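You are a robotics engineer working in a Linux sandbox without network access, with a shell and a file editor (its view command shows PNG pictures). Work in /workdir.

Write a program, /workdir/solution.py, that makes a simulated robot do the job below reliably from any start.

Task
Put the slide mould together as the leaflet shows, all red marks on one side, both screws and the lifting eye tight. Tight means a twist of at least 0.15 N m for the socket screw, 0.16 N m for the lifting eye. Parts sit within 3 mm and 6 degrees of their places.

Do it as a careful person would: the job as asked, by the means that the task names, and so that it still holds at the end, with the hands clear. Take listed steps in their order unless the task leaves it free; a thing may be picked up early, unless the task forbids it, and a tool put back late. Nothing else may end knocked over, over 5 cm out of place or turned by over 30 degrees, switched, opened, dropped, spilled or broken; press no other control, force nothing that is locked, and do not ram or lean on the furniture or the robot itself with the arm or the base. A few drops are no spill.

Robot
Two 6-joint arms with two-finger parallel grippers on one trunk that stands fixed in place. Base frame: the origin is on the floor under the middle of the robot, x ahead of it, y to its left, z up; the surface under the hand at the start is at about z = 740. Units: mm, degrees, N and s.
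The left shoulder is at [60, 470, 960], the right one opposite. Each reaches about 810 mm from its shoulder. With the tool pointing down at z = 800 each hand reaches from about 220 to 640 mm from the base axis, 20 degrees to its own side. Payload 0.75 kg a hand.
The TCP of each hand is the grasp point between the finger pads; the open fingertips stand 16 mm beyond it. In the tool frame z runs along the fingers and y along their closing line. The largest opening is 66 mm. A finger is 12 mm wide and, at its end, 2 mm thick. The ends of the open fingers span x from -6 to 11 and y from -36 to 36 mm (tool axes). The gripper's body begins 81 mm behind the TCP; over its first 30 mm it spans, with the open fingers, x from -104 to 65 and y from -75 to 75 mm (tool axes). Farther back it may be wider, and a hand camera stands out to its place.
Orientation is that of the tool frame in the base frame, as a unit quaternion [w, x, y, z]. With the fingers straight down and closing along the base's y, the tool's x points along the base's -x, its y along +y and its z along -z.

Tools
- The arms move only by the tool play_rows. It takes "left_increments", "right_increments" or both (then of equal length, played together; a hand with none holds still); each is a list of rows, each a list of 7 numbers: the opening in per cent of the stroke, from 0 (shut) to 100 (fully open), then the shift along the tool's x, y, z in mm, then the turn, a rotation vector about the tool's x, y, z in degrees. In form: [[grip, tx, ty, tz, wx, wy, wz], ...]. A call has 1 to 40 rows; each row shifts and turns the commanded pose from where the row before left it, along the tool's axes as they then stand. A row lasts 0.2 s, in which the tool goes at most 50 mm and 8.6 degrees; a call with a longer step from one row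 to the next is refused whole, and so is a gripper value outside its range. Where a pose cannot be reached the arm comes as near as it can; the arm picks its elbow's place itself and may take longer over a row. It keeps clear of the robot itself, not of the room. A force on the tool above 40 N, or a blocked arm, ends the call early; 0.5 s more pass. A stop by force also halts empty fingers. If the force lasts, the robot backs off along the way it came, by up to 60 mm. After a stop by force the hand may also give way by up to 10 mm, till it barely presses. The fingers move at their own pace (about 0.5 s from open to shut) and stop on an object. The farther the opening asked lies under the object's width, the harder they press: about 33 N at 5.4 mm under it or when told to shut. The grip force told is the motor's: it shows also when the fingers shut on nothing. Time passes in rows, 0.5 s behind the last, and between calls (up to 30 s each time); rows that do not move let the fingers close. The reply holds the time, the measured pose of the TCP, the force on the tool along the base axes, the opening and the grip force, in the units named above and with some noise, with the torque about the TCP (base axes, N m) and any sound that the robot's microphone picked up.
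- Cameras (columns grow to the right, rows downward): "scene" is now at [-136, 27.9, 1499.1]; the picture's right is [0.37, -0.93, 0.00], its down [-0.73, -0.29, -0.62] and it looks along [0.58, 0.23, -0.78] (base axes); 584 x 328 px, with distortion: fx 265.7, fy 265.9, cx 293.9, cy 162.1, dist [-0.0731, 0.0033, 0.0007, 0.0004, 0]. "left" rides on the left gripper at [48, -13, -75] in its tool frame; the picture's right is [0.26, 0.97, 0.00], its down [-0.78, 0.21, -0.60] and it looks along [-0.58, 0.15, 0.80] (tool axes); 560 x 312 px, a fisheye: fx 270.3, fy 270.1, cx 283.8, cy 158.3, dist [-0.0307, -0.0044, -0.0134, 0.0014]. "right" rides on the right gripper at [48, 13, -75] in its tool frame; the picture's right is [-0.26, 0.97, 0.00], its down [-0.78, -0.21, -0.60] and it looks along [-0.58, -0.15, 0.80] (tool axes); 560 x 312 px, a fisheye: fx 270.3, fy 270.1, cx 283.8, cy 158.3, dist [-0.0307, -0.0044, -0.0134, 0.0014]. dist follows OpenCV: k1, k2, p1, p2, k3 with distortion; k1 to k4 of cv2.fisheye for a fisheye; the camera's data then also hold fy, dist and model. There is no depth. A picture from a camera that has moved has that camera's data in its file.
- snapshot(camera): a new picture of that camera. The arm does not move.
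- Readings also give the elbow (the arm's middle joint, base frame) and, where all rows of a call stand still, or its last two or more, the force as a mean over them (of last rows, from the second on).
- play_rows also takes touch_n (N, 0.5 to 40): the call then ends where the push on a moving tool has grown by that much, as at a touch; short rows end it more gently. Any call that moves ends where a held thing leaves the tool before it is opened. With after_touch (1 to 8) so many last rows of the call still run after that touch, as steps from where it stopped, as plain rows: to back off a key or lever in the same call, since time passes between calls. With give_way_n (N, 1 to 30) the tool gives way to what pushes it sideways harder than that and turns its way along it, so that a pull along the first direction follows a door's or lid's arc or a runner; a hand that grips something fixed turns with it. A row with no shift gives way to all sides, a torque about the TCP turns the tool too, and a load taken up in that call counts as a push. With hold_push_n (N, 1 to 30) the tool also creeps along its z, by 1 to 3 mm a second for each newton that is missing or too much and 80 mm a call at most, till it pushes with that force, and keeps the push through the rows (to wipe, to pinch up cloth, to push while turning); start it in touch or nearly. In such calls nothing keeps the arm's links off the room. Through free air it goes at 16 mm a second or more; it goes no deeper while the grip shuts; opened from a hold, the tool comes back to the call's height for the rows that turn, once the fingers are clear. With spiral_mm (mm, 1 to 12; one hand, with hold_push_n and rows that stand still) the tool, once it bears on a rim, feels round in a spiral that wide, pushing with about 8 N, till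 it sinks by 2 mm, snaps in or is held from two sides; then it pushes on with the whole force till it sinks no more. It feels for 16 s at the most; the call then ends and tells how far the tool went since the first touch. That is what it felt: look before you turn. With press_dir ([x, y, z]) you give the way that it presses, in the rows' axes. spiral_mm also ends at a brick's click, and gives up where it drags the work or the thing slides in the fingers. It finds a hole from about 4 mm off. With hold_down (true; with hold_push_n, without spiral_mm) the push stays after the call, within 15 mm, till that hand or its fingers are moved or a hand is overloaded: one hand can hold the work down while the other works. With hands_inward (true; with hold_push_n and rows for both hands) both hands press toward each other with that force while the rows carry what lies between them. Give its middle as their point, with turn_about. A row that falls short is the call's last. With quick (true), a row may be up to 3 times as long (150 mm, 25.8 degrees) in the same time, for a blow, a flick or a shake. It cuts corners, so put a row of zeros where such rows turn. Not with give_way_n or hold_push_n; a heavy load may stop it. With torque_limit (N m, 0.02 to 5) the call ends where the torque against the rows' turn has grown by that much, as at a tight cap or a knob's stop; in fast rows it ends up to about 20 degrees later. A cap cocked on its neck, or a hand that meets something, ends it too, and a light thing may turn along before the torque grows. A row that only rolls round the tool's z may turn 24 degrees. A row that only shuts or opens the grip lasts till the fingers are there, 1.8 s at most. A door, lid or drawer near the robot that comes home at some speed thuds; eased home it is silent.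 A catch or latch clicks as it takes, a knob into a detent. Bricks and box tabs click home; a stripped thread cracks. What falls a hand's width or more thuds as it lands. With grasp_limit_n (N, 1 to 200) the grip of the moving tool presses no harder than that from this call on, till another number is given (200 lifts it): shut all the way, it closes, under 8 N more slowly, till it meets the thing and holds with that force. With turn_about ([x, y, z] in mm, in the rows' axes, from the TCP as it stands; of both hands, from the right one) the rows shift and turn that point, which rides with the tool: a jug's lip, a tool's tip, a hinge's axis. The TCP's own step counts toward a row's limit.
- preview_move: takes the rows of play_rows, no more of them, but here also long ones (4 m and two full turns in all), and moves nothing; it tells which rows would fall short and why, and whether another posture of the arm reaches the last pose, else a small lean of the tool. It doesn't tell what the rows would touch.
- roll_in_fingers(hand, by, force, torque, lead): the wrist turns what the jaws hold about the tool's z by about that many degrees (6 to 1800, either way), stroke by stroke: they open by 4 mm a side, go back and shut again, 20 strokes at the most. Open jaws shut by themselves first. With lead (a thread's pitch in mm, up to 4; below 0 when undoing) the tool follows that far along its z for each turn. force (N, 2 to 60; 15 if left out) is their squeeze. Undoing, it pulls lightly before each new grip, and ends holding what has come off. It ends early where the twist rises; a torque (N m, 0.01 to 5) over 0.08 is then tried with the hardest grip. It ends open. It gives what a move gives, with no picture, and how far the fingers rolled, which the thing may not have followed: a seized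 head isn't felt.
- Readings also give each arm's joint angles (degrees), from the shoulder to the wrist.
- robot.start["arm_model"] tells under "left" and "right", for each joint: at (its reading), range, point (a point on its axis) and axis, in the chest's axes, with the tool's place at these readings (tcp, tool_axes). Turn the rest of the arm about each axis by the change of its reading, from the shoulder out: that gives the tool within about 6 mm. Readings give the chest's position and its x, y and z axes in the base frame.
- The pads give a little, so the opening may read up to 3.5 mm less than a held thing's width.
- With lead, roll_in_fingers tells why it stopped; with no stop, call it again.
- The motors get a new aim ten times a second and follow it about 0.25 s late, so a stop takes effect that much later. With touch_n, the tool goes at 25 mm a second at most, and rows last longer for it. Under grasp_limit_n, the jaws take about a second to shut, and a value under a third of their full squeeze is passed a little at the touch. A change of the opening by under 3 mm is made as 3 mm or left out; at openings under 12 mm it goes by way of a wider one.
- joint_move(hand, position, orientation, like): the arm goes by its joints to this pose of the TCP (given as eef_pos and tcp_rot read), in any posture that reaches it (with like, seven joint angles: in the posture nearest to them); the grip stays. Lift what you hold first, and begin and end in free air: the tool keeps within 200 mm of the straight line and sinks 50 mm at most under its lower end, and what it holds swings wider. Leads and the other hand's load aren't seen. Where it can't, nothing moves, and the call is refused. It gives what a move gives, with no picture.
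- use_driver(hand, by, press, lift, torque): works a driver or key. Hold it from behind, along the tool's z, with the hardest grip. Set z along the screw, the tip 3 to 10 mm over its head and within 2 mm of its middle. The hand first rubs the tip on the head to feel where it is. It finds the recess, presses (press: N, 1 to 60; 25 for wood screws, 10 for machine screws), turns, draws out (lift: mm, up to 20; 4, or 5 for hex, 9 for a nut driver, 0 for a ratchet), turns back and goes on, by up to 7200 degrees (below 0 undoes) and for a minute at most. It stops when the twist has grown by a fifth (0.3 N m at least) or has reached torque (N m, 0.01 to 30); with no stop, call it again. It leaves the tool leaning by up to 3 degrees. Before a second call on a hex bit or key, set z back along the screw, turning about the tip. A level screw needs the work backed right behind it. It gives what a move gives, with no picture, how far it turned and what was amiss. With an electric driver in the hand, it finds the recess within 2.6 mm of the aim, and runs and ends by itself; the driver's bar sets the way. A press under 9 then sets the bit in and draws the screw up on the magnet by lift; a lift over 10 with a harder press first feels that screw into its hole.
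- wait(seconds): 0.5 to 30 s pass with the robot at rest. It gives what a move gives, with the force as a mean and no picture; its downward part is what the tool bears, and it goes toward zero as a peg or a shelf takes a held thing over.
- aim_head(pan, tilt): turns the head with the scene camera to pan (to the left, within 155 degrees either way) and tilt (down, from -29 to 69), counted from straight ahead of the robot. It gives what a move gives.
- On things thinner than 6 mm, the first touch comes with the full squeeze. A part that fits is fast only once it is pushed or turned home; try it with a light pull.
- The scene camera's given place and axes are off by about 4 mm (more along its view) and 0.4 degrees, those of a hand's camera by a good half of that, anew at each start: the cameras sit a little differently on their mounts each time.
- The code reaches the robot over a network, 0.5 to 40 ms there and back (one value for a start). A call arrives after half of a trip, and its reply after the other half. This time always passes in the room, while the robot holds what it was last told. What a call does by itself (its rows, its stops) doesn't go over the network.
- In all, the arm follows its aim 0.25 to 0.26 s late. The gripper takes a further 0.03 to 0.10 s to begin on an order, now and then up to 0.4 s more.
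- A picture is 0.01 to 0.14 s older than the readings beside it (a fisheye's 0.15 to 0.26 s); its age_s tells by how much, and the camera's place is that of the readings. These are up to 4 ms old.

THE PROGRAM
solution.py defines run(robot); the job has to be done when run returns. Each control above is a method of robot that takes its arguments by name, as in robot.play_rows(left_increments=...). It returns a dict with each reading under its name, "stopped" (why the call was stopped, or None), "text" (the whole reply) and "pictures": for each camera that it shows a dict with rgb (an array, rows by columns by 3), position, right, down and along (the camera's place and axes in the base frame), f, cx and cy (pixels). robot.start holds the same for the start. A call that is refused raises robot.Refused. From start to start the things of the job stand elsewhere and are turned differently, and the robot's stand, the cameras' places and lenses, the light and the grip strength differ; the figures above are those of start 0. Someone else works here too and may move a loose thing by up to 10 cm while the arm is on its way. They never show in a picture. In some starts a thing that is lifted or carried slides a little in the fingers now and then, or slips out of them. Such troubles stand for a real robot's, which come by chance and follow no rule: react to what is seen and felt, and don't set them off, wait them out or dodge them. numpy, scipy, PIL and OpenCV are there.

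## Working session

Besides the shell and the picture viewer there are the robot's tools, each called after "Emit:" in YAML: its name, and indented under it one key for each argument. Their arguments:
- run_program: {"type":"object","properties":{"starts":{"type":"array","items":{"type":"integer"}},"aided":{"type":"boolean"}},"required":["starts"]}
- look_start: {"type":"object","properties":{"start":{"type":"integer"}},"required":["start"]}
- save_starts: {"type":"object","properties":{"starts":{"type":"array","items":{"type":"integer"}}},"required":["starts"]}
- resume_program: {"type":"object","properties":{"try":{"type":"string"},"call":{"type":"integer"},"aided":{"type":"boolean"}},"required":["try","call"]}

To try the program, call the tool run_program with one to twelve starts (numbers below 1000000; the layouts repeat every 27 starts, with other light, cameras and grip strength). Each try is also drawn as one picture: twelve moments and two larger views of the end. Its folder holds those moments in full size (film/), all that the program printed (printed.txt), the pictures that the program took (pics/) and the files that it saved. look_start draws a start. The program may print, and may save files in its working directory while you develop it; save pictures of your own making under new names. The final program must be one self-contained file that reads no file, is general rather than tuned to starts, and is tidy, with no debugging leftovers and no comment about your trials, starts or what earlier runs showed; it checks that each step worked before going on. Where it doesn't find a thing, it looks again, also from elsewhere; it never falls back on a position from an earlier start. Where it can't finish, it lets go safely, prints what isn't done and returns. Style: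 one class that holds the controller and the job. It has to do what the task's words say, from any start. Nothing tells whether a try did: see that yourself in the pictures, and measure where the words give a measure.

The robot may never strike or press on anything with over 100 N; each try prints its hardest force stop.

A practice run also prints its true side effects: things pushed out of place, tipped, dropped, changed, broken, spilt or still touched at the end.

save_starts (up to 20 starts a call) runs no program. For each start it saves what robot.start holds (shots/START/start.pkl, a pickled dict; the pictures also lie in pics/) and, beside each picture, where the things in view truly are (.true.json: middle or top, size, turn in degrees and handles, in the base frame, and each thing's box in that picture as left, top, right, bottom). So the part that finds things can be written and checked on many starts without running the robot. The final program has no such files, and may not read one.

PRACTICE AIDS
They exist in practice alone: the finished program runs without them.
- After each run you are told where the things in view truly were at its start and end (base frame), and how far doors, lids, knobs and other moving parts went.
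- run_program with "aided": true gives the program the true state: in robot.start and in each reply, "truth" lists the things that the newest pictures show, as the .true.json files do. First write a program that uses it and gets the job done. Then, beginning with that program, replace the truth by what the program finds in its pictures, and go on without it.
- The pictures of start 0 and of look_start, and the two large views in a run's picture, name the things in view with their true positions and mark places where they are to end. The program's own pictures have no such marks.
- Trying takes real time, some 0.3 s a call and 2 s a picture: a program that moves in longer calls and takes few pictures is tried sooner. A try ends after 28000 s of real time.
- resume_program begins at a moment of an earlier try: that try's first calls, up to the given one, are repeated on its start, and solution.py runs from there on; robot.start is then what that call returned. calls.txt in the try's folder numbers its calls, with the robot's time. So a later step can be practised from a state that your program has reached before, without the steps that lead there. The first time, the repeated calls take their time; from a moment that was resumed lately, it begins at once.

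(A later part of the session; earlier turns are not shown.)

```bash
cd /workdir; head -c 29000 src/e_plan.py
```

```text
# ---------------------------------------------------------------- parts and how to hold them

PAD = 3.5
TIPS = np.array([(-1.4, 0, 16), (8.7, 0, 16)])
HOVER = 72.0
HOP_COST = 7.0
HAND_CORNERS = np.array([(x, side * y, z) for side in (1, -1) for x, y, z in (
    (16, 75, -81), (-16, 75, -81), (61, 18, -85), (56, 0, -72), (38, 45, -81), (-45, 45, -95), (-104, 25, -99),
    (-104, 25, -122))])


def finger_points(opening):
    """Points on the outside of both fingers, in the tool frame."""
    blade = [(x, opening / 2 + y, 16 - up) for up in (0, 3, 7, 13, 22, 36, 58)
             for x in np.linspace(-1.4 - 0.35 * up, 8.7 + 0.19 * up, 3 + up // 12) for y in (0, 1 + 0.42 * up)]
    knuckle = [(x, opening / 2 + 25, z) for x, z in ((28, -50), (0, -60), (-33, -70))]
    return np.vstack([np.array(blade + knuckle) * (1, side, 1) for side in (1, -1)])


def body_points():
    """Points on the gripper's body, camera and wrist, in the tool frame."""
    rail = [(x, y, z) for x in (-18, 18) for y in np.linspace(-76, 76, 9) for z in (-80, -110)]
    tail = [(x, y, np.interp(x, (-105, -45, -18), (-97, -93, -80))) for x in np.linspace(-105, -30, 5) for y in (-27, 0, 27)]
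    camera = [(x, y, z) for x, z in ((42, -72), (58, -71), (66, -88), (75, -130)) for y in (-30, 0, 30)]
    return np.vstack([HAND_CORNERS, rail, tail, camera] + [lifted(circle(0, 0, 50, 8), z) for z in (-160, -220)])


def new_grasp(point, azimuth, lean, width, floor=None, play=14, cost=0.0, depth=4.0, resting=False, firm=False):
    """A pose of the tool in a part's frame: the pads meet at point, or with their tips at the height floor.

    The tool leans about its closing line. play is how much wider than the part the jaws open.
    resting: the tips stand on what the part lies on. firm: a thread can be started with it.
    held is the tool's pose once the part hangs in the fingers."""
    axes = turn(Z * azimuth) @ turn(-Y * lean) @ DOWN
    pose = frame(np.array(point, float) - axes @ (PAD, 0, 16 - depth), axes)
    if floor is not None:
        pose = raised(pose, floor - carry(pose, TIPS)[:, 2].min())
    opening = min(STROKE, width + play)
    return Record(pose=pose, held=pose, width=width, opening=opening, cost=cost, resting=resting, firm=firm, rough=False,
                  short=max(0, -(floor or 0)), middle=np.array([PAD, 0, 16 - depth]),
                  fingers=np.vstack([finger_points(opening), finger_points(width)[::3]]),
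                  snug=finger_points(width + 4))


def upright_grasps(point, width, floor, scale, most, azimuths=(0,), cost=0.0, leans=None, **options):
    """Grasps from above with leans up to most; the risk of a lean grows with its square over scale."""
    return [new_grasp((*point, 0), azimuth, lean, width, floor, cost=cost + (lean / scale) ** 2, **options)
            for azimuth in azimuths for lean in leans or range(-most, most + 1, 6)]


def lying_grasps(height, width, azimuths=(0,), leans=(50, 56, 62, 76, 90, 110, 124, 130), cost=30.0, sides=(1, -1), **options):
    """Grasps across a part that lies on its side."""
    return [new_grasp((0, 0, height), azimuth, lean * side, width, cost=cost, **options)
            for azimuth in azimuths for lean in leans for side in sides]


def rough(grasps):
    """The same grasps, marked as too unsure to put a part into its seat with."""
    return [Record(**{**vars(grasp), 'rough': True}) for grasp in grasps]


def off_centre(grasps, aside, cost):
    """The same grasps with the jaws set aside along their closing line, so that they draw the part to them as they shut."""
    return [Record(**{**vars(grasp), 'pose': grasp.pose @ frame(aside * Y), 'cost': grasp.cost + cost}) for grasp in grasps]


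def wall_grasps(side):
    """Grasps on a long wall of the cavity plate, whose weight will wedge it askew between the fingers.

    The best are set askew from the start; the others keep the hand farther in over the plate."""
    wall = frame((3.5, 43.7 * side, 13))
    askew = shifted(wall, 1.5 * side * Y) @ frame(axes=turn(Z * 6 * side) @ turn(-X * 7 * side)) @ inverse(wall)
    droop = wall @ frame(axes=turn(-X * 2 * side)) @ inverse(wall)
    grasps = []
    for grasp, wide in zip(*(upright_grasps(wall[:2, 3], 34.5, 1, 5, 18, (0, 180), play=play) for play in (14, 32))):
        pose = askew @ grasp.pose
        grasp.pose = raised(pose, 0.6 - carry(pose, grasp.fingers)[:, 2].min())
        grasp.held = wide.held = droop @ grasp.pose
        grasp.cost += 2 * (pose[0, 0] < 0)
        grasps += [grasp] + off_centre([wide], -12 * side * np.sign(pose[1, 1]), 6 + 2 * (pose[0, 0] < 0))
    return grasps


def on_side(height, angle, middle):
    """The pose on the table of a part that lies on its side."""
    return frame((0, 0, height), turn(X * angle)) @ frame((0, 0, -middle))


def make_kinds():
    """Each kind of part: its colour, mass, grasps and the ways in which it can rest on the table."""
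    kinds = {}

    def add(name, colour, grasps=(), rests=(np.eye(4),), round_=False, mass=0.0):
        shape = SHAPES[name]
        points = np.vstack([solid.points for solid in shape.solids])
        kinds[name] = Record(name=name, shape=shape, colour=colour, grasps=grasps, rests=rests, round=round_,
                             mass=mass, marks=[marks_of(shape, colour, rest) for rest in rests],
                             points=points, middle=(points.min(0) + points.max(0)) / 2, large=np.ptp(points[:, 0]) > 100,
                             rim=np.vstack([points, shape.edges[::4, :3]]), crown=Z * points[:, 2].max(), deck=0, sure=0.5, plain=0.3,
                             squeeze=FULL_SQUEEZE, rest_push=2)

    both, upright = (0, 180), np.eye(4)
    add('base', 'grey')
    add('rack', 'any')
    across = upright_grasps((-5, 0), 52, 1.2, 7, 30, both)
    add('insert', 'light', across + off_centre(across, 4.5, 6) + off_centre(across, -4.5, 6)
        + upright_grasps((-65.4, 0), 17.3, 1.5, 14, 30, (90, 270), 12, play=10), mass=0.15)
    add('core', 'yellow', upright_grasps((0, 0), 42, 3, 9, 24, both, play=17)
        + rough(upright_grasps((0, 0), 42, 1.5, 9, 0, both, leans=(-48, -42, -36, -30, 30, 36, 42, 48), play=17))
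        + upright_grasps((0, 0), 42, 1.5, 9, 0, both, 40, (-36, -30, 30, 36), play=17), mass=0.68)
    add('top plate', 'light', upright_grasps((3, 0), 56, 13.5, 8, 24, both), mass=1.08)
    add('cavity plate', 'light', wall_grasps(1) + wall_grasps(-1), mass=1.39)
    add('pin', 'any', upright_grasps((0, 0), 12, 40, 9, 42) + rough(lying_grasps(36, 12, depth=2)),
        (upright, on_side(6, 90, 30)), True)
    add('screw', 'dark', upright_grasps((0, 0), 13, 45.5, 8, 30, firm=True) + lying_grasps(49, 13, depth=2),
        (upright, on_side(5.4, 86.8, 25)), True)
    add('washer', 'grey', upright_grasps((0, 0), 16, -2.5, 8, 30) + upright_grasps((0, 0), 16, 0, 4, 24, cost=2, resting=True),
        round_=True)
    for name, colour, width in (('size plug', 'yellow', 18), ('date plug', 'red', 14)):
        add(name, colour, upright_grasps((0, 0), width, 6.2, 7, 24, cost=1) + upright_grasps((0, 0), width, 2, 9, 30)
            + rough(lying_grasps(7, width, depth=2)), (upright, on_side(width / 2, 90, 5)), True)
    add('bush', 'dark', upright_grasps((0, 0), 24, 14, 10, 60) + rough(lying_grasps(19, 24)),
        (upright, on_side(12, 90, 15), on_side(12.75, 180, 12.75)), True)
    fallen = on_side(8, 101, 26)
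    add('eye', 'grey', upright_grasps((0, 0), 20, 11, 8, 24, both, play=10, resting=True, firm=True)
        + upright_grasps((0, 0), 7.6, 37, 12, 30, both, 9, play=22, firm=True)
        + lying_grasps(33, 36, (270,), range(51, 152, 10), 0, (1,), depth=5)
        + lying_grasps(33, 36, (90,), range(51, 152, 10), 0, (-1,), depth=5), (fallen,))
    for angle in range(-15, 200, 15):
        tube = carry(fallen, (13.2 * np.cos(np.radians(angle)), 0, 33 + 13.2 * np.sin(np.radians(angle))))
        for grasp in upright_grasps(tube[:2], 9.4, max(0.5, tube[2] - 5), 14, 0, (90 - angle, 270 - angle), 3,
                                    (-24, -12, 0, 12, 24, 34, 41, 45, 49), play=11, resting=tube[2] < 6):
            grasp.pose = grasp.held = inverse(fallen) @ grasp.pose
            kinds['eye'].grasps.append(grasp)

    for kind in kinds.values():
        kind.slack = (2, 1, 2, 4, 5, 2) if kind.large else (2, 1, 2, 1, 3, 0)
    kinds['eye'].slack, kinds['washer'].slack = (2, 1, 0.7, 4, 2, 3), (2, 1, 0.3, 0.5, 1, 0)
    kinds['rack'].deck = 22
    for name, height in (('base', 25), ('cavity plate', 26), ('top plate', 12)):
        kinds[name].deck = height
        kinds[name].marks[0].append(('red', 0.3, lifted(np.linspace((-76, -54), (-44, -54), 8), height)))
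    kinds['base'].marks[0].append(('light', -0.3, kinds['base'].marks[0][0][2][:20]))
    kinds['cavity plate'].marks[0].append(('grey', -0.4, lifted(np.linspace((-50, 0), (50, 0), 10), 20)))
    kinds['cavity plate'].crown = np.array([0, 44, 26])
    kinds['core'].crown[0] = DOME[0]
    kinds['core'].plain = 0.15
    kinds['eye'].sure = 0.4
    kinds['washer'].squeeze, kinds['washer'].rest_push = 8, 5
    ring, hole, rim = (carry(fallen, np.insert(circle(0, 33, radius, 16), 1, 0, 1)) for radius in (14, 5, 24))
    stem = carry(fallen, [(0, 0, 2), (0, 0, 5), (0, 0, 8), (-7, 0, 13), (7, 0, 13)])
    beside = np.vstack([rim[:11], rim[14:], carry(fallen, [(-11, 0, 2), (11, 0, 2), (0, 0, -6)])])
    kinds['eye'].marks = [[('grey', 0.65, ring), ('grey', 0.35, stem), ('grey', -0.2, hole), ('grey', -0.4, beside),
                           ('grey', -0.6, lifted(circle(0, 0, 37), 4))]]
    kinds['washer'].marks[0][0] = ('grey', 1.0, lifted(circle(0, 0, 6.1), 1.6))
    kinds['washer'].marks[0].append(('grey', -0.3, lifted(circle(0, 0, 1.5, 5), 0)))
    kinds['rack'].marks = [[('dark', 0.2, np.array([(25, 0, 22), (75, 0, 22)]))]]
    return kinds


def new_seat(x, y, z, entry, short=0.0, spins=False, tight=False, thread=0.0):
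    """A part's place on the base. It first meets the rim entry above that place, and is let go short above it.

    spins: it may face any way. tight: the jaws have little room. thread: how far it is screwed in from there."""
    return Record(place=frame((x, y, z)), entry=entry, short=short, spins=spins, tight=tight, thread=thread)


KINDS = make_kinds()
BODY_POINTS = body_points()
RACKED = ([('pin', (x, 50, 4)) for x in (-75, -25, 25, 75)] + [('screw', (x, 0, 4)) for x in (-75, -25)]
          + [('washer', (x, -52, 30)) for x in (-75, -25)] + [('size plug', (25, -50, 22)), ('date plug', (75, -50, 22))])
STEPS = ([('insert', new_seat(0, 0, 25, 8)), ('size plug', new_seat(-49, 0, 25, 9, 4, True)),
          ('date plug', new_seat(18, 0, 25, 9, 4, True))]
         + [('pin', new_seat(x, y, 5, 20, 0, True)) for x, y in PIN_HOLES]
         + [('cavity plate', new_seat(0, 0, 25, 43, 6)), ('core', new_seat(0, 0, 42, 6.5, tight=True)),
            ('top plate', new_seat(0, 0, 51, 17)), ('eye', new_seat(*EYE_HOLE, 57.5, 5.5, 0, True, thread=5.5)),
            ('bush', new_seat(*BUSH_HOLE, 52, 11, 0, True))]
         + [('washer', new_seat(x, y, 63, 0, 0.7, True)) for x, y in SCREW_HOLES]
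         + [('screw', new_seat(x, y, 24, 40.6, 0, True, thread=4.4)) for x, y in SCREW_HOLES])
EYE_STAND = new_seat(*BUSH_HOLE, 52, 11, 0, True)

# ---------------------------------------------------------------- room

CELL = 2.0
MAP_X, MAP_Y = np.arange(0, 900, CELL), np.arange(-700, 850, CELL)
SWEEP = [np.array([x, y, TABLE]) for y in (-250, -50, 150, 350, 520) for x in (310, 530)]


def disc(diameter):
    cells = 2 * int(round(diameter / CELL / 2)) + 1
    return cv2.getStructuringElement(cv2.MORPH_ELLIPSE, (cells, cells))


def cells_of(points):
    return (np.clip(np.round((points[..., 0] - MAP_X[0]) / CELL), 0, len(MAP_X) - 1).astype(int),
            np.clip(np.round((points[..., 1] - MAP_Y[0]) / CELL), 0, len(MAP_Y) - 1).astype(int))


def outline_of(points):
    return cv2.convexHull(np.c_[cells_of(points)[::-1]].astype(np.int32))


def table_map(view, known):
    """What the scene picture shows besides the table and known bodies: wide areas, and all that needs a wide berth."""
    strange = sample(view, view.colours['any'] * uncovered(view, known), grid(MAP_X, MAP_Y, TABLE + 4)) > 0.5
    strange = strange.astype(np.uint8)
    for body in known:
        cv2.fillConvexPoly(strange, outline_of(carry(body.pose, body.kind.points)), 0)
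    wide = cv2.morphologyEx(cv2.morphologyEx(strange, cv2.MORPH_CLOSE, disc(8)), cv2.MORPH_OPEN, disc(56))
    front = cv2.dilate(wide * (MAP_X < 270)[:, None], disc(8)) > 0
    strange[front & ~np.roll(front, -16, 0)] = 0
    return wide > 0, strange > 0


def back_wall(wide):
    """Heights over the table of the leaflets, which lean back from where the bare table ends."""
    behind = wide & (np.cumsum(~wide & (MAP_X > TRUNK_FRONT)[:, None], 0) * CELL > 175)
    behind = cv2.morphologyEx(np.maximum.accumulate(behind, 0).astype(np.uint8), cv2.MORPH_OPEN, np.ones((1, 61)))
    return np.minimum(270, np.cumsum(behind, 0) * CELL * 1.5 + 10 * behind)


def heights_of(bodies, wall):
    """A height map of the leaflets and some bodies."""
    tops = (TABLE + wall).astype(np.float32)
    for body in bodies:
        for solid in body.shape.solids:
            points = carry(body.pose, solid.points)
            layer = np.zeros_like(tops)
            cv2.fillConvexPoly(layer, outline_of(points), points[:, 2].max())
            np.maximum(tops, layer, out=tops)
    return tops


def new_room(bodies, wall, clutter):
    """Height maps of all that stands about, grown a little (near), more (wide) and much (far).

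    free tells how far each place is from anything, known or not."""
    tops = heights_of(bodies, wall)
    taken = (tops > TABLE + 0.5) | (cv2.dilate(clutter.astype(np.uint8), np.ones((31, 31))) > 0)
    return Record(near=cv2.dilate(tops, disc(4)), wide=cv2.dilate(tops, disc(12)), far=cv2.dilate(tops, np.ones((21, 21))),
                  free=cv2.distanceTransform((~taken).astype(np.uint8), cv2.DIST_L2, 3).clip(0, 500) * CELL)


def headroom(tops, poses, points):
    """For each pose, how high the lowest of the points is over a height map."""
    there = spread_over(poses, points)
    return (there[..., 2] - tops[cells_of(there)]).min(-1)


def trunk_gap(arm, poses, points):
    """For each pose of the tool, how far the hand and the points keep from the trunk, truly and as the robot reckons."""
    gaps = np.full(len(poses), 50.0)
    near = (poses[:, 0, 3] < TRUNK_FRONT + 220) & (poses[:, 2, 3] < TRUNK_TOP + 100)
    if near.any():
        there = spread_over(np.array([poses[near], as_read(arm, poses[near])]), np.vstack([points, HAND_CORNERS]))
        true, read = np.maximum(there[..., 0] - TRUNK_FRONT, there[..., 2] - TRUNK_TOP).min(-1)
        gaps[near] = np.minimum(true + 4, read)
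    return gaps


def clearance(arm, room, poses, points):
    """For each pose of the tool, how far the hand and the points keep from all that stands about."""
    return np.minimum(headroom(room.wide, poses, np.vstack([points, BODY_POINTS])), trunk_gap(arm, poses, points) + 4)


def posture_costs(arm, tools):
    """How awkward each pose of the tool is for an arm; infinite where it is out of reach."""
    joints, spare = solve(arm, tools)
    cost = (4 * ramp(spare, 30, 6) + 20 * ramp(spare, 6, -2) + 3 * ramp(joints[..., 4], 35, 15) + 3 * ramp(np.abs(joints[..., 3]), 70, 160)
            + np.abs(joints[..., 5]) / 180 + 3 * ramp(np.abs(joints[..., 5]), 145, 165))
    good = (spare > 0) & (joints[..., 4] > 15) & (joints[..., 4] < 119) & (np.abs(joints[..., [3, 5]]) < 165).all(-1)
    return np.where(good, cost, np.inf)


def tool_costs(arm, room, tools, fingers, rise, tight=False):
    """The risk of having the tool at each of many poses, from which it must be able to rise."""
    costs = np.where(tools[:, 2, 2] < -0.4, posture_costs(arm, tools), np.inf)
    reached = np.flatnonzero(np.isfinite(costs))
    tools = tools[reached]
    sunk = -headroom(room.near, tools, fingers) - (6 if tight else 0)
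    gap, trunk = headroom(room.wide, tools, BODY_POINTS), trunk_gap(arm, tools, fingers[::2])
    bad = (spread_over(tools, fingers)[..., 2].min(-1) < TABLE - 0.6) | (sunk > 4.5) | (gap < -3)
    bad |= (solve(arm, raised_all(tools, rise))[1] < 3) | (trunk < 0)
    extra = (4 * np.clip(sunk - 0.6, 0, None) + 2 * (headroom(room.wide, tools, fingers) < -0.6)
             + 3 * np.clip(5 - gap, 0, None) + 2 * (headroom(room.far, tools, BODY_POINTS) < 10)
             + 3 * ramp(trunk, 16, 6) + 10 * ramp(trunk, 6, 0))
    costs[reached] += np.where(bad, np.inf, extra)
    return costs


def grasp_costs(arm, room, poses, grasp, seat, putting):
    """The risk of taking or putting a part with a grasp at each of many poses, on the table or in a seat."""
    if putting and seat and (grasp.rough or seat.thread and not grasp.firm):
        return np.full(len(poses), np.inf)
    tools = poses @ (grasp.held if putting else grasp.pose)
    tools[:, 2, 3] += max(seat.short if seat else 0, grasp.short) if putting else 0
    tight = bool(seat and seat.tight)
    costs = tool_costs(arm, room, tools, grasp.snug if tight else grasp.fingers, lift_from(seat), tight)
    return costs + 6 * ramp(solve(arm, tools)[1], 25, 6) if putting and seat else costs


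def lift_from(seat):
    """How far a part is lifted straight up from its seat, or from the table."""
    return max(45, seat.entry + 25 if seat else 0)


def spins_of(pose, step=15):
    return np.array([pose @ flat(0, 0, 0, angle) for angle in range(0, 360, step)])


def new_station(poses, seat=None, cost=0.0):
    """A place for a part, with all the poses that are as good as each other there."""
    return Record(poses=np.array(poses), seat=seat, cost=cost)


def table_stations(kind, room, rests, remotenesses, spacing=30):
    """Free places on the table where a part can be put down on its way: the best by each measure of remoteness."""
    places = grid(np.arange(240, 560, spacing / 2), np.arange(-400, 640, spacing / 2), TABLE).reshape(-1, 3)
    free = room.free[cells_of(places)]
    narrow = np.ptp(kind.points[:, 1]) / 2
    places, free = places[free > narrow + 7], free[free > narrow + 7]
    chosen, left = [], np.ones(len(places), bool)
    for remoteness in remotenesses:
        most = len(chosen) + 12600 / spacing ** 2
        for index in np.argsort(remoteness(places) - 1.5 * np.minimum(free, narrow + 40)):
            if len(chosen) < most and left[index]:
                chosen.append(places[index])
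                left &= np.linalg.norm(places - places[index], axis=1) > spacing - 2
    stations = []
    for rest in rests:
        spinning = kind.round and abs(rest[2, 2]) > 0.9
        for place in chosen:
            for yaw in [0] if spinning else range(0, 360, 15):
                pose = flat(*place, yaw) @ rest
                gap = room.free[cells_of(carry(pose, kind.rim))].min()
                if gap > 6:
                    poses = spins_of(pose, 15 if spinning else 90) if kind.round else [pose]
                    stations.append(new_station(poses, cost=4 * ramp(gap, 35, 6)))
    return stations


def distance_from(*points, least=0):
    """A measure of remoteness: how far places are from the farthest of some points, or least if that is more."""
    return lambda places: np.max([np.linalg.norm(places[:, :2] - point[:2], axis=1) for point in points], 0).clip(least)


def stations_for(kind, pose, arms, room, spacing):
    """Where a part may be put down: between the arms, or a plate near where it lies; the core by the left arm, too."""
    left, right = (arm.root[:3, 3] for arm in arms)
    if kind.name.endswith('plate'):
        return table_stations(kind, room, kind.rests, [distance_from(pose[:3, 3])], spacing)
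    further = [distance_from(left, right + 140 * Y), distance_from(left, least=380)] if kind.name == 'core' else []
    rests = kind.rests[:1 if pose[2, 2] > 0.9 else 2]
    return table_stations(kind, room, rests, [distance_from(left, right, least=450), *further], spacing)


def load_of(kind, hold):
    return Record(place=carry(hold, kind.middle), mass=kind.mass)


def slides_of(room, rim):
    """The shifts over the table for which a part with this rim has room."""
    shifts = np.array([[turn(Z * angle) @ X * length for length in range(10, 160, 10)] for angle in range(0, 360, 15)])
    gaps = room.free[cells_of(shifts[:, :, None] + rim)].min(-1)
    return shifts[np.minimum.accumulate(gaps, 1) >= min(6, room.free[cells_of(rim)].min())]


def best_slide(arm, room, tool):
    """The shift over the table that best eases the lifting of the part which the tool has just gripped."""
    shifts = np.vstack([0 * Z, slides_of(room, carry(tool @ arm.hold, arm.part.kind.rim))])
    tools = np.array([shifted(tool, shift) for shift in shifts])
    costs = np.maximum(strain(arm, tools, arm.load), LIFTABLE - 0.7) + np.linalg.norm(shifts, axis=1) / 500
    costs[1:] += tool_costs(arm, room, tools[1:], arm.grasp.snug, 45) / 30
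    return shifts[costs.argmin()]


def slide_relief(kind, room, station, arm):
    """About how much strain (N m) sliding a part from a station can take off an arm's shoulder."""
    pose = station.poses[0]
    inward = unit((arm.root - pose)[:3, 3] * (1, 1, 0))
    return 0 if station.seat else 0.02 * np.max(slides_of(room, carry(pose, kind.rim)) @ inward, initial=0)


def best_routes(kind, arms, room, stations):
    """For each arm and grasp that can take a part at the first station, the first hop on its least risky way to the last."""
    options = [(arm, number, grasp) for arm in arms for number, grasp in enumerate(kind.grasps)]
    costs = np.full((len(stations), len(options)), np.inf)
    choice = np.zeros(costs.shape, int)
    groups = {}
    for index, station in enumerate(stations):
        groups.setdefault((index > 0, id(station.seat), len(station.poses)), []).append(index)
    for members in groups.values():
        poses = np.concatenate([stations[index].poses for index in members])
        for column, (arm, _, grasp) in enumerate(options):
            table = grasp_costs(arm, room, poses, grasp, stations[members[0]].seat, members[0] > 0)
            table = table.reshape(len(members), -1)
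            costs[members, column], choice[members, column] = table.min(1), table.argmin(1)
    fee = np.array([HOP_COST + grasp.cost for _, _, grasp in options])
    leaving = costs.copy()
    leaving[1:, [grasp.short > 0 for _, _, grasp in options]] = np.inf
    relief = {arm.name: slide_relief(kind, room, stations[0], arm) for arm in arms}
    for column, (arm, _, grasp) in enumerate(options if kind.mass > 0.5 else []):
        tools = np.array([station.poses[index] for station, index in zip(stations, choice[:, column])]) @ grasp.held
        torques = strain(arm, tools, load_of(kind, inverse(grasp.held)))
        torques[0] -= relief[arm.name]
        leaving[:, column] += 5 * ramp(torques, LIFTABLE - 1, LIFTABLE) + 50 * ramp(torques, LIFTABLE, LIFTABLE + 2)
    remaining = np.full(len(stations), np.inf)
    for _ in range(5):
        remaining[0], remaining[-1] = np.inf, 0
        arrivals = costs + (remaining + [station.cost for station in stations])[:, None]
        totals = leaving + fee + arrivals.min(0)
        remaining = totals.min(1)
    return [Record(arm=arm, number=number, grasp=grasp, cost=totals[0, column], seat=stations[end].seat,
                   start=stations[0].poses[choice[0, column]], end=stations[end].poses[choice[end, column]])
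            for column, ((arm, number, grasp), end) in enumerate(zip(options, arrivals.argmin(0)))
            if np.isfinite(totals[0, column])]


# ---------------------------------------------------------------- ways through the air


def bulk(arm):
    """Points, in the tool frame, on the fingers and on what they hold."""
    held = [carry(arm.hold, arm.part.kind.points[::1 + len(arm.part.kind.points) // 200])] if arm.part else []
    return np.vstack([finger_points(arm.opening_read if arm.part else arm.opening)[::2]] + held)


def way_to(arm, room, start, end):
    """Joint angles for a way from one pose of the tool to another: up, across and down again."""
    points = bulk(arm)
    far = np.linalg.norm((start - end)[:2, 3]) > 130
    heavy = bool(arm.load and arm.load.mass > 0.5)
    wanted = 35 if arm.part and arm.part.kind.large else 14
    best = None
    for level in (80, 110, 140, 180, 230) if far else (0, 40, 80, 110, 140, 180):
        ends = [within_reach(arm, raised(pose, max(0, TABLE + level - carry(pose, points)[:, 2].min())), 8)
                if carry(pose, points)[:, 2].min() < TABLE + level - 3 else pose for pose in (start, end)]
        joints, spare = solve(arm, np.array(ends), 5)
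        if spare.min() < 0:
            continue
        change = joints[1] - joints[0]
        count = int(np.abs(change * (1, 1, 1, 0.7, 0.7, 0.6)).max() / (2.2 if heavy else 3.6)) + 2
        share = (0.5 - 0.5 * np.cos(np.linspace(0, np.pi, count + 1)))[1:, None]
        for lead in (0, 1, -1):
            across = joints[0] + change * (share + lead * share * (1 - share) * (1, -1, -1, 0, -1, 0))
            gaps = clearance(arm, room, np.array(ends + [pose_at(arm, angles) for angles in across]), points)
            gap = min(gaps[2:].min() - min(wanted, gaps[:2].min() - 4), 0) - 0.01 * max(0, wanted - gaps[:2].min()) * far
            if best is None or gap > best[0]:
                best = gap, ends, across
        if best[0] == 0:
            break
    if best is None:
        raise RuntimeError(f'the {arm.name} arm cannot reach there')
    _, ends, across = best
    up = [joint_path(arm, straight(arm, start, ends[0], 18))] if ends[0] is not start else []
    down = [joint_path(arm, straight(arm, ends[1], end, 18))] if ends[1] is not end else []
    return np.vstack(up + [across] + down)


def longest_run(costs, most):
    """First and last index of the cheapest stretch of finite costs, at most so long; longer is much better."""
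    best = (np.inf, 0, 0)
    for first in range(len(costs)):
        for last in range(first + 3, min(len(costs), first + most + 1)):
            stretch = costs[first:last + 1]
            best = min(best, (stretch.max() / 2 + stretch.mean() + 90 / (last - first), first, last))
    return best


def strokes_at(arm, room, foot, eye):
    """Poses of the tool, ten degrees apart and clockwise, for a stroke on a screw or the eye that starts at foot.

    They are at the height for its last turns; fall is how much higher they are for its first.
    On a screw the closing line stays level. The eye's round bar lets the tool roll about a leaning axis."""
    radial = heading(foot - arm.root[:3, 3])
    opening, best = (48 if eye else 19), None
    for lean in range(0, 37, 6) if eye else range(-36, 37, 6):
        if eye:
            leaning = turn(Z * radial) @ turn(-Y * lean) @ DOWN
            turns = [leaning @ turn(Z * roll) for roll in range(-180, 181, 10)]
            poses = np.array([frame(foot + 41.5 * Z - axes @ (2.5, 0, 6), axes) for axes in turns])
        else:
            hold = new_grasp((0, 0, 0), 0, lean, 13, 42.2).pose
            poses = np.array([flat(*foot, radial - angle) @ hold for angle in range(-180, 181, 10)])
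        cost, first, last = longest_run(tool_costs(arm, room, poses, finger_points(opening), 20), 19 if eye else 15)
        if eye and last - first < 19:
            continue
        if np.isfinite(cost) and (best is None or cost + (lean / 9) ** 2 < best.cost):
            best = Record(arm=arm, cost=cost + (lean / 9) ** 2, poses=poses[first:last + 1], opening=opening, lean=lean,
                          width=7.6 if eye else 13, fall=4.5 * eye)
    return best


def first_stroke(arm, room, start, foot):
    """Joint angles that turn a firmly held part clockwise about its own upright axis, as far as there is room."""
    poses = np.array([flat(*foot, -angle) @ frame(-foot) @ start for angle in range(0, 181, 10)])
    joints, spare = solve(arm, poses)
    good = (spare > 4) & (headroom(room.near, poses, BODY_POINTS) > 2) & (np.abs(joints[:, 5] - joints[0, 5]) < 200)
    good &= np.abs(joints[:, 5] - arm.zeros[5]) < 167
    return joints[:max(1, np.argmin(np.r_[good, False]))]


def way_back(arm, start, poses):
    """Joint angles that take the open fingers back along a stroke, to its first pose."""
    joints = joint_path(arm, poses)
    here = joint_path(arm, [start])[0]
    nearest = np.abs(joints[:, 5] - here[5]).argmin()
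    count = int(np.abs(joints[nearest] - here).max() / 8) + 1
    middle = carry(poses[nearest], (PAD, 0, 12))
    lead_in = [pose_at(arm, here + (joints[nearest] - here) * (index + 1) / count) for index in range(count)]
    lead_in = [shifted(pose, middle - carry(pose, (PAD, 0, 12))) for pose in lead_in[:-1]]
    return np.vstack(([joint_path(arm, lead_in)] if lead_in else []) + [joints[nearest::-1]])


def sweep_of(arm, start, end):
    """By how many degrees the tool has turned clockwise, seen from above, between two sets of joint angles."""
 
```

```bash
cd /workdir; tail -c +28900 src/e_plan.py
```

```text
w many degrees the tool has turned clockwise, seen from above, between two sets of joint angles."""
    headings = [heading(pose_at(arm, start + (end - start) * share)[:3, 1]) for share in np.linspace(0, 1, 6)]
    return -sum((b - a + 180) % 360 - 180 for a, b in zip(headings, headings[1:]))
```

```bash
cd /workdir; cat dev/x_wash.py; cat dev/wash2.py; python3 dev/wash2.py 040 | head -130
```

```text
def _experiment(s):
    s.call('aim_head', pan=5, tilt=55);s.survey();s.calibrate_arms();s.survey()
    for n in('insert','bush','eye'):
        t=s.thing(n);g=s.guesses(s.scene,t,TABLE_AREA)[0]
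        if g.score>.55: s.adopt(t,g)
    s.chart()
    part=s.thing('washer');K=part.kind;L,R=s.arms
    V=[('n',3.5,15),('n',8,15),('h',6,15),('h',12,15),('n',8,17),('s',12,15)];res={v:'' for v in V}
    st=stations_for(K,part.pose,s.arms,s.room(part),30)
    def route(arm,gi):
        g=K.grasps[gi];room=s.room(part);P=spins_of(part.pose);c=grasp_costs(arm,room,P,g,None,False)
        best=min(((grasp_costs(L,room,x.poses,K.grasps[15],None,True).min()+grasp_costs(R,room,x.poses,K.grasps[15],None,True).min()+x.cost,i) for i,x in enumerate(st)))
        E=st[best[1]].poses;e=grasp_costs(arm,room,E,g,None,True)
        return Record(arm=arm,number=gi,grasp=g,cost=c.min(),seat=None,start=P[c.argmin()],end=E[e.argmin()])
    def one(arm,gi):
        for _ in range(3):
            r=route(arm,gi)
            if s.take(part,r): break
        else: raise RuntimeError('moved')
        T=s.tool(arm);s.travel(arm,within_reach(arm,shifted(T,(60,arm.sign*-120,70))));s.check_grip(arm)
        s.travel(arm,raised(r.end@r.grasp.pose,40));s.check_grip(arm)
        s.weigh_up(s.look(arm),arm)
        s.set_down(arm,r.end)
    K.squeeze=200
    for gi in (5,7,3,9):
        if np.isfinite(route(R,gi).cost): break
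    one(R,gi)
    for k in range(24):
        v=V[(k//2+SEED)%len(V)];DBG.v=v;arm=s.arms[k%2]
        s.log('VARIANT',v,arm.name)
        try:
            if part.pose is None: s.find(part)
        except RuntimeError: break
        try: one(arm,v[2]);res[v]+='.'
        except RuntimeError as e:
            s.log('FAIL',e);res[v]+='S' if 'slipped' in str(e) else 'C' if 'close' in str(e) else '?'
            try: s.recover()
            except RuntimeError: pass
    print(' '.join('%s:%s'%(k,x) for k,x in res.items()))
def _run(s):
    global SEED
    SEED=int(abs(s.now['left_eef_pos'][0]*10))%6
    _experiment(s)
MouldJob.run=_run

_cd=MouldJob.come_down
def _come_down(s,arm,part,grasp,tool):
    if not grasp.resting: return _cd(s,arm,part,grasp,tool)
    mode,x,_=DBG.v
    s.line(arm,raised(tool,-3.5),6,free=False);lag=None
    s.log('  at grasp',(s.tool(arm)-tool)[:3,3])
    if mode=='n' and x>4: s.sink(arm,s.tool(arm)[2,3]-(x-3.5))
    if mode=='s': s.sync(arm);s.sink(arm,s.tool(arm)[2,3]-x)
    if mode=='h':
        down=-s.told_pose(arm)[2,:3]
        s.call('play_rows',**{arm.name+'_increments':[[100*arm.opening/STROKE,0,0,0,0,0,0]]*6+[[0]*7]*5},hold_push_n=x,press_dir=down.tolist())
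        arm.opening=0;arm.aim=None
MouldJob.come_down=_come_down
import re,glob,pickle,sys,numpy as np
R={}
for f in sorted(glob.glob('runs/%s_start*/out.txt'%sys.argv[1])):
    L=open(f).read().split('\n');D=pickle.load(open(f.replace('out.txt','log.pkl'),'rb'))
    for i,l in enumerate(L):
        if 'VARIANT' in l:
            arm=l.split()[-1];v=l[l.find('('):l.find(')')+1];s='%s %s %s'%(f[14:16],l.split()[0],arm[0]);ok='ok'
            for k in L[i+1:]:
                if 'VARIANT' in k or not k: break
                if 'at grasp' in k: at=re.sub(r'\s+',' ',k[k.find('['):])
                if ' shut ' in k:
                    c=int(k.split()[0]);a,b,z=D['calls'][c-2][2],D['calls'][c-1][2],D['calls'][c-4][2]
                    s+=' at%s sk%.1f fz %.1f>%.1f dz %.1f'%(at,np.linalg.norm((np.array(a[arm+'_eef_pos'])-z[arm+'_eef_pos'])[:2]),a[arm+'_ft_force'][2],b[arm+'_ft_force'][2],b[arm+'_eef_pos'][2]-a[arm+'_eef_pos'][2])+' W'+k.split()[2]
                if ' hold ' in k: s+=' h'+k.split()[3]
                if 'FAIL' in k: ok=k.split('FAIL')[1][:24];break
            R.setdefault(v,[]).append(s+' '+ok)
for v in R:
    if len(sys.argv)<3 or v in sys.argv[2:]: print(v);print('\n'.join(R[v]))Traceback (most recent call last):
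  File "/workdir/dev/wash2.py", line 13, in <module>
    s+=' at%s sk%.1f fz %.1f>%.1f dz %.1f'%(at,np.linalg.norm((np.array(a[arm+'_eef_pos'])-z[arm+'_eef_pos'])[:2]),a[arm+'_ft_force'][2],b[arm+'_ft_force'][2],b[arm+'_eef_pos'][2]-a[arm+'_eef_pos'][2])+' W'+k.split()[2]
                                                                                           ~^^^^^^^^^^^^^^^^
KeyError: 'left_eef_pos'
```

```bash
cd /workdir; cat src/c_vision.py
```

```text
# ---------------------------------------------------------------- pictures

def slopes_of(image):
    return [cv2.Sobel(image, cv2.CV_32F, 1 - axis, axis, scale=0.125) for axis in (0, 1)]


def new_view(data):
    """A picture with its camera. screens are things, in the camera's frame, that hide what lies behind them."""
    rgb = np.asarray(data['rgb']).astype(np.float32) + 8
    axes = Rotation.from_matrix(np.array([data['right'], data['down'], data['along']], float).T).as_matrix()
    logs = np.log(cv2.GaussianBlur(rgb, (0, 0), 0.6))
    warmth, redness, level = logs[..., 0] - logs[..., 2], logs[..., 0] - logs[..., 1], logs.mean(2)
    wood = (warmth > 0.35) & (warmth < 0.85) & (redness < 0.4)
    usual = [np.median(layer[wood]) if wood.mean() > 0.02 else other
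             for layer, other in ((warmth, 0.6), (redness, 0.22), (level, np.median(level)))]
    grey, red = ramp(warmth, usual[0] - 0.2, usual[0] - 0.4), ramp(redness, usual[1] + 0.1, usual[1] + 0.22)
    light = ramp(level, usual[2] - 0.3, usual[2] - 0.05)
    yellow = ramp(warmth - usual[0] - 2 * (redness - usual[1]), 0.18, 0.38)
    dark = np.maximum(grey * (1 - light), ramp(level, usual[2] - 0.22, usual[2] - 0.42) * (1 - red))
    return Record(data=data, pose=frame(data['position'], axes), fisheye=data['model'] == 'fisheye', screens=[],
                  size=level.shape, maps=None,
                  slopes=slopes_of(cv2.GaussianBlur(np.sqrt(rgb) * 12, (0, 0), 0.7)),
                  tint_slopes=slopes_of(np.dstack([warmth * 120] * 3)),
                  colours={'grey': grey, 'light': grey * light, 'dark': dark, 'red': red,
                           'yellow': yellow, 'any': np.max([grey, dark, red, yellow], 0)})


def new_body(shape, pose):
    return Record(shape=shape, pose=pose)


def project(view, points):
    """Pixels of points in the camera's frame."""
    data, k = view.data, view.data['dist']
    x, y, z = points[..., 0], points[..., 1], points[..., 2]
    if view.fisheye:
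        radius = np.hypot(x, y) + 1e-9
        angle = np.arctan2(radius, z)
        t = np.minimum(angle, 1.2) ** 2
        scale = angle * (1 + t * (k[0] + t * (k[1] + t * (k[2] + t * k[3])))) / radius
        u, v = x * scale, y * scale
    else:
        x, y = x / np.maximum(z, 1), y / np.maximum(z, 1)
        t = np.minimum(x * x + y * y, 3)
        scale = 1 + t * (k[0] + t * (k[1] + t * k[4]))
        u = x * scale + 2 * k[2] * x * y + k[3] * (t + 2 * x * x)
        v = y * scale + 2 * k[3] * x * y + k[2] * (t + 2 * y * y)
    return np.stack([u * data['f'] + data['cx'], v * data['fy'] + data['cy']], -1)


def in_picture(view, pixels, border=3):
    u, v = pixels[..., 0], pixels[..., 1]
    good = (u > border) & (u < view.size[1] - 1 - border) & (v > border) & (v < view.size[0] - 1 - border)
    if view.fisheye:
        good &= np.hypot(u - view.data['cx'], v - view.data['cy']) < 0.95 * view.data['f']
    return good


def past_trunk(view, points):
    """Tells which points in the base frame are not hidden by the trunk's front edge."""
    eye, x, z = view.pose[:3, 3], points[..., 0], points[..., 2]
    return (eye[2] < TRUNK_TOP) | (z > TRUNK_TOP) | ((x - TRUNK_FRONT) * (eye[2] - z) > (x - eye[0]) * (TRUNK_TOP - z))


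def screens_in(view):
    return [new_body(screen.shape, view.pose @ screen.pose) for screen in view.screens]


def uncovered(view, bodies):
    """A picture that is 1 where none of the bodies or screens shows, and 0 elsewhere."""
    mask = np.zeros(view.size, np.uint8)
    for body in list(bodies) + screens_in(view):
        local = inverse(view.pose) @ body.pose
        for solid in body.shape.solids:
            points = carry(local, solid.points)
            if (points[:, 2] > 0).any():
                pixels = project(view, points[points[:, 2] > 0]).round().astype(np.int32)
                cv2.fillConvexPoly(mask, cv2.convexHull(pixels), 1)
    return (1 - cv2.dilate(mask, np.ones((5, 5)))).astype(np.float32)


def sample(view, image, points):
    """An image's values at a grid of points in the base frame; 0 outside the picture."""
    pixels = project(view, carry(inverse(view.pose), points)).astype(np.float32)
    return cv2.remap(image, pixels[..., 0], pixels[..., 1], cv2.INTER_LINEAR) * in_picture(view, pixels, 1)


def grid(xs, ys, z):
    return np.stack([*np.meshgrid(xs, ys, indexing='ij'), np.full((len(xs), len(ys)), float(z))], -1)


def new_ground(area, others=(), floor=TABLE, on=None, allowed=None, blind=None):
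    """A level area (x0, x1, y0, y1) to be searched. The others and blind places count for nothing.

    allowed and blind tell, for places in the base frame, which come into question and which cannot be judged."""
    return Record(area=area, others=others, floor=floor, on=on, allowed=allowed or (lambda places: True),
                  blind=blind or (lambda places: np.False_))


def spot(view, marks, ground, yaws, pitch, count):
    """The upright frames on a ground where a pattern of colours fits best, each after its score.

    marks are groups of a colour, a weight and points."""
    area, floor = ground.area, ground.floor
    pad = int(max(np.hypot(*points[:, :2].T).max() for _, _, points in marks) / pitch) + 1
    xs, ys = (low + pitch * np.arange(-pad, int((high - low) / pitch) + 1 + pad) for low, high in (area[:2], area[2:]))
    rows, columns = len(xs) - 2 * pad, len(ys) - 2 * pad
    clear, layers, found = uncovered(view, ground.others), {}, []
    possible = ground.allowed(grid(xs[pad:-pad], ys[pad:-pad], floor))
    for yaw in yaws:
        score = np.zeros((rows, columns), np.float32)
        for colour, weight, points in marks:
            cells = np.round(carry(flat(0, 0, 0, yaw), points) / (pitch, pitch, 1.5 * pitch)).astype(int) + (pad, pad, 0)
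            total = np.zeros_like(score)
            for i, j, level in cells:
                if (colour, level) not in layers:
                    plane = grid(xs, ys, floor + 1.5 * pitch * level)
                    shown = past_trunk(view, plane) & ~ground.blind(plane)
                    layers[colour, level] = sample(view, view.colours[colour] * clear, plane) * shown
                total += layers[colour, level][i:i + rows, j:j + columns]
            score += total * (weight / len(cells))
        peaks = np.flatnonzero((score >= cv2.dilate(score, np.ones((7, 7)))) & possible)
        for index in peaks[np.argsort(-score.flat[peaks])[:count]]:
            found.append((float(score.flat[index]), xs[pad + index // columns], ys[pad + index % columns], yaw))
    best = []
    for score, x, y, yaw in sorted(found, reverse=True):
        pose = flat(x, y, floor, yaw)
        if len(best) < count and all(np.linalg.norm(pose[:3, 3] - other[:3, 3]) > 12
                                     or angle_between(pose[:3, 0], other[:3, 0]) > 35 for _, other in best):
            best.append((score, pose))
    return best


def visible(view, body, bodies):
    """The edges of a body that the picture shows."""
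    edges = facing(body.shape, carry(inverse(body.pose), view.pose[:3, 3]))
    edges = edges[in_picture(view, project(view, carry(inverse(view.pose) @ body.pose, edges[:, :3])))]
    points = carry(body.pose, edges[:, :3])
    good = past_trunk(view, points)
    for others, margin in ((bodies, 0), (screens_in(view), 0.9)):
        for other in others:
            back = inverse(other.pose)
            eye, there = carry(back, view.pose[:3, 3]), carry(back, points)
            there = there + 0.8 * unit(eye - there)
            for solid in other.shape.solids:
                good &= ~blocked(eye, there, solid.planes, -0.35 if other is body else margin)
    return edges[good]


def trace(view, pose, edges):
    """Camera-frame points, pixels and unit normals in the picture of a body's edges."""
    local = inverse(view.pose) @ pose
    points = carry(local, edges[:, :3])
    pixels = project(view, points)
    along = unit(project(view, points + 0.1 * edges[:, 3:6] @ local[:3, :3].T) - pixels)
    return points, pixels, np.c_[-along[:, 1], along[:, 0]]


def match(slopes, pixels, normals, shades, width):
    """Offset along each normal, and strength (0 to 1), of the best edge within about width pixels."""
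    reach = int(np.ceil(2 * width + 1.5))
    steps = np.arange(-reach, reach + 0.1, 0.5)
    line = (pixels[:, None] + steps[:, None] * normals[:, None]).astype(np.float32)
    gx, gy = (cv2.remap(s, line[..., 0], line[..., 1], cv2.INTER_CUBIC) for s in slopes)
    nx, ny = normals[:, 0, None, None], normals[:, 1, None, None]
    across, along = gx * nx + gy * ny, gy * nx - gx * ny
    power = np.sqrt((across ** 2).mean(2))
    strength = np.clip(power - 0.8 * np.sqrt((along ** 2).mean(2)) - 0.8, 0, None)
    strength = strength / (strength + 2.5) * (across.sum(2) * shades[:, None] >= 0)
    left, middle, right = power[:, :-2], power[:, 1:-1], power[:, 2:]
    peak = (middle > left) & (middle >= right)
    offsets = steps[1:-1] + 0.25 * (right - left) / np.maximum(2 * middle - left - right, 1e-6) * peak
    strength = strength[:, 1:-1] * peak
    best = (strength * np.exp(-0.5 * (offsets / width) ** 2)).argmax(1)
    rows = np.arange(len(best))
    return offsets[rows, best], strength[rows, best]


def fit(view, bodies, origin, spread, doubt, others=(), tinted=False):
    """Moves bodies, as one, till their edges agree with the picture; they may be off by about doubt (mm).

    spread (mm, degrees) bounds the move along the axes of origin, a frame that goes with them. Gives where
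    origin then is, the share of edges found (in all, and for each body) and how firmly they hold it there."""
    spread = np.array(spread, float)
    free = spread > 0
    distance = np.mean([np.linalg.norm(body.pose[:3, 3] - view.pose[:3, 3]) for body in bodies])
    first = np.clip(doubt * view.data['f'] / distance, 1.2, 16)
    widths = np.r_[np.geomspace(first, 0.8, int(4 + 2.5 * np.log(first))), 0.8]
    places = [inverse(origin) @ body.pose for body in bodies]
    total = np.zeros(6)
    for index, width in enumerate(widths):
        now = [new_body(body.shape, origin @ place) for body, place in zip(bodies, places)]
        if index % 4 == 0:
            edges = [visible(view, body, now + list(others)) for body in now]
        firmness, pull, scores = np.zeros((6, 6)), np.zeros(6), []
        for body, place, rows in zip(now, places, edges):
            if not len(rows):
                scores.append(0.0)
                continue
            points, pixels, normals = trace(view, body.pose, rows)
            offsets, strength = match(view.tint_slopes if tinted else view.slopes, pixels, normals, rows[:, 6], width)
            near = max(0.8, 0.45 * view.data['f'] / distance)
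            scores.append(float(np.mean(np.minimum(1, 2 * strength) * np.exp(-0.5 * (offsets / near) ** 2))))
            weights = strength / (1 + (offsets / (0.7 * width)) ** 2) ** 2 / (0.8 * width + 0.2) ** 2
            gain = np.stack([((project(view, points + 0.05 * axis) - pixels) * normals).sum(1) / 0.05
                             for axis in np.eye(3)], 1) @ view.pose[:3, :3].T @ origin[:3, :3]
            slope = np.c_[gain, np.radians(np.cross(carry(place, rows[:, :3]), gain))] * free
            firmness += slope.T @ (slope * weights[:, None])
            pull += slope.T @ (weights * offsets)
        prior = np.diag(1 / np.where(free, spread, 1) ** 2)
        step = np.linalg.solve(firmness + prior, pull - prior @ total) * free
        total += step
        origin = moved(origin, step)
    seen = [len(rows) for rows in edges]
    return Record(pose=origin, score=np.dot(scores, seen) / max(10, sum(seen)), scores=scores, seen=seen,
                  firmness=firmness)


def washer_over(view, hole):
    """Where a washer lies over a dark hole, going by what it hides of it, and how large a share that is."""
    steps = np.arange(-20, 20.1, 0.25)
    plane = grid(steps, steps, 1.6)
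    level = sample(view, np.asarray(view.data['rgb']).mean(2).astype(np.float32), carry(hole, plane))
    eye, radius = carry(inverse(hole), view.pose[:3, 3]), np.hypot(plane[..., 0], plane[..., 1])
    inside = np.linalg.norm((plane - eye * 1.6 / eye[2])[..., :2], axis=-1) < 4
    bright = ramp(level / (np.median(level[(radius > 5) & (radius < 10)]) + 1), 0.4, 0.65)
    ring = ((radius > 4.3) & (radius < 8)).astype(float)
    hidden = cv2.filter2D((2 * bright - 1) * inside / inside.sum(), -1, ring, borderType=cv2.BORDER_CONSTANT)
    best = np.argmax(hidden - 0.004 * radius)
    return hole @ frame(plane.reshape(-1, 3)[best] * (1, 1, 0)), hidden.flat[best]


def marks_of(shape, colour, rest):
    """Points within a resting shape, which should show its colour, and beside it, which should show the table.

    The sides of a part take on the table's colour, so only the top counts of a low one."""
    def within(cloud):
        local = carry(inverse(rest), cloud)
        return np.any([(local @ s.planes[:, :3].T + s.planes[:, 3]).max(1) < 0 for s in shape.solids], 0)

    points = carry(rest, np.vstack([solid.points for solid in shape.solids]))
    size = np.ptp(points, axis=0)
    cloud = np.random.default_rng(0).uniform(points.min(0) - (10, 10, 0), points.max(0) + (10, 10, 0), (20000, 3))
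    inside = within(cloud)
    gap = cKDTree(cloud[inside, :2]).query(cloud[:, :2])[0]
    count = int(np.clip(np.linalg.norm(size), 40, 90))
    if size.max() < 100 and size[2] < 30:
        colour = colour if colour in ('yellow', 'red') else 'grey'
        depth = cKDTree(cloud[gap > 0.7, :2]).query(cloud[:, :2])[0]
        top = cloud[inside & (depth > 2) & ~within(cloud + 2 * Z)][:count]
        return [(colour, 1.0, top), (colour, -1.0, lifted(cloud[(gap > 1.5) & (gap < 6), :2][:count], 0.75 * top[:, 2].mean()))]
    depth = cKDTree(cloud[~inside]).query(cloud)[0]
    sure = depth > min(5, 0.55 * depth.max())
    if size[0] > 100:
        sure &= ~within(cloud + 4 * Z)
    return [(colour, 1.0, cloud[sure][:count]), ('any', -1.0, cloud[(gap > 6) & (gap < 14)][:count])]
```

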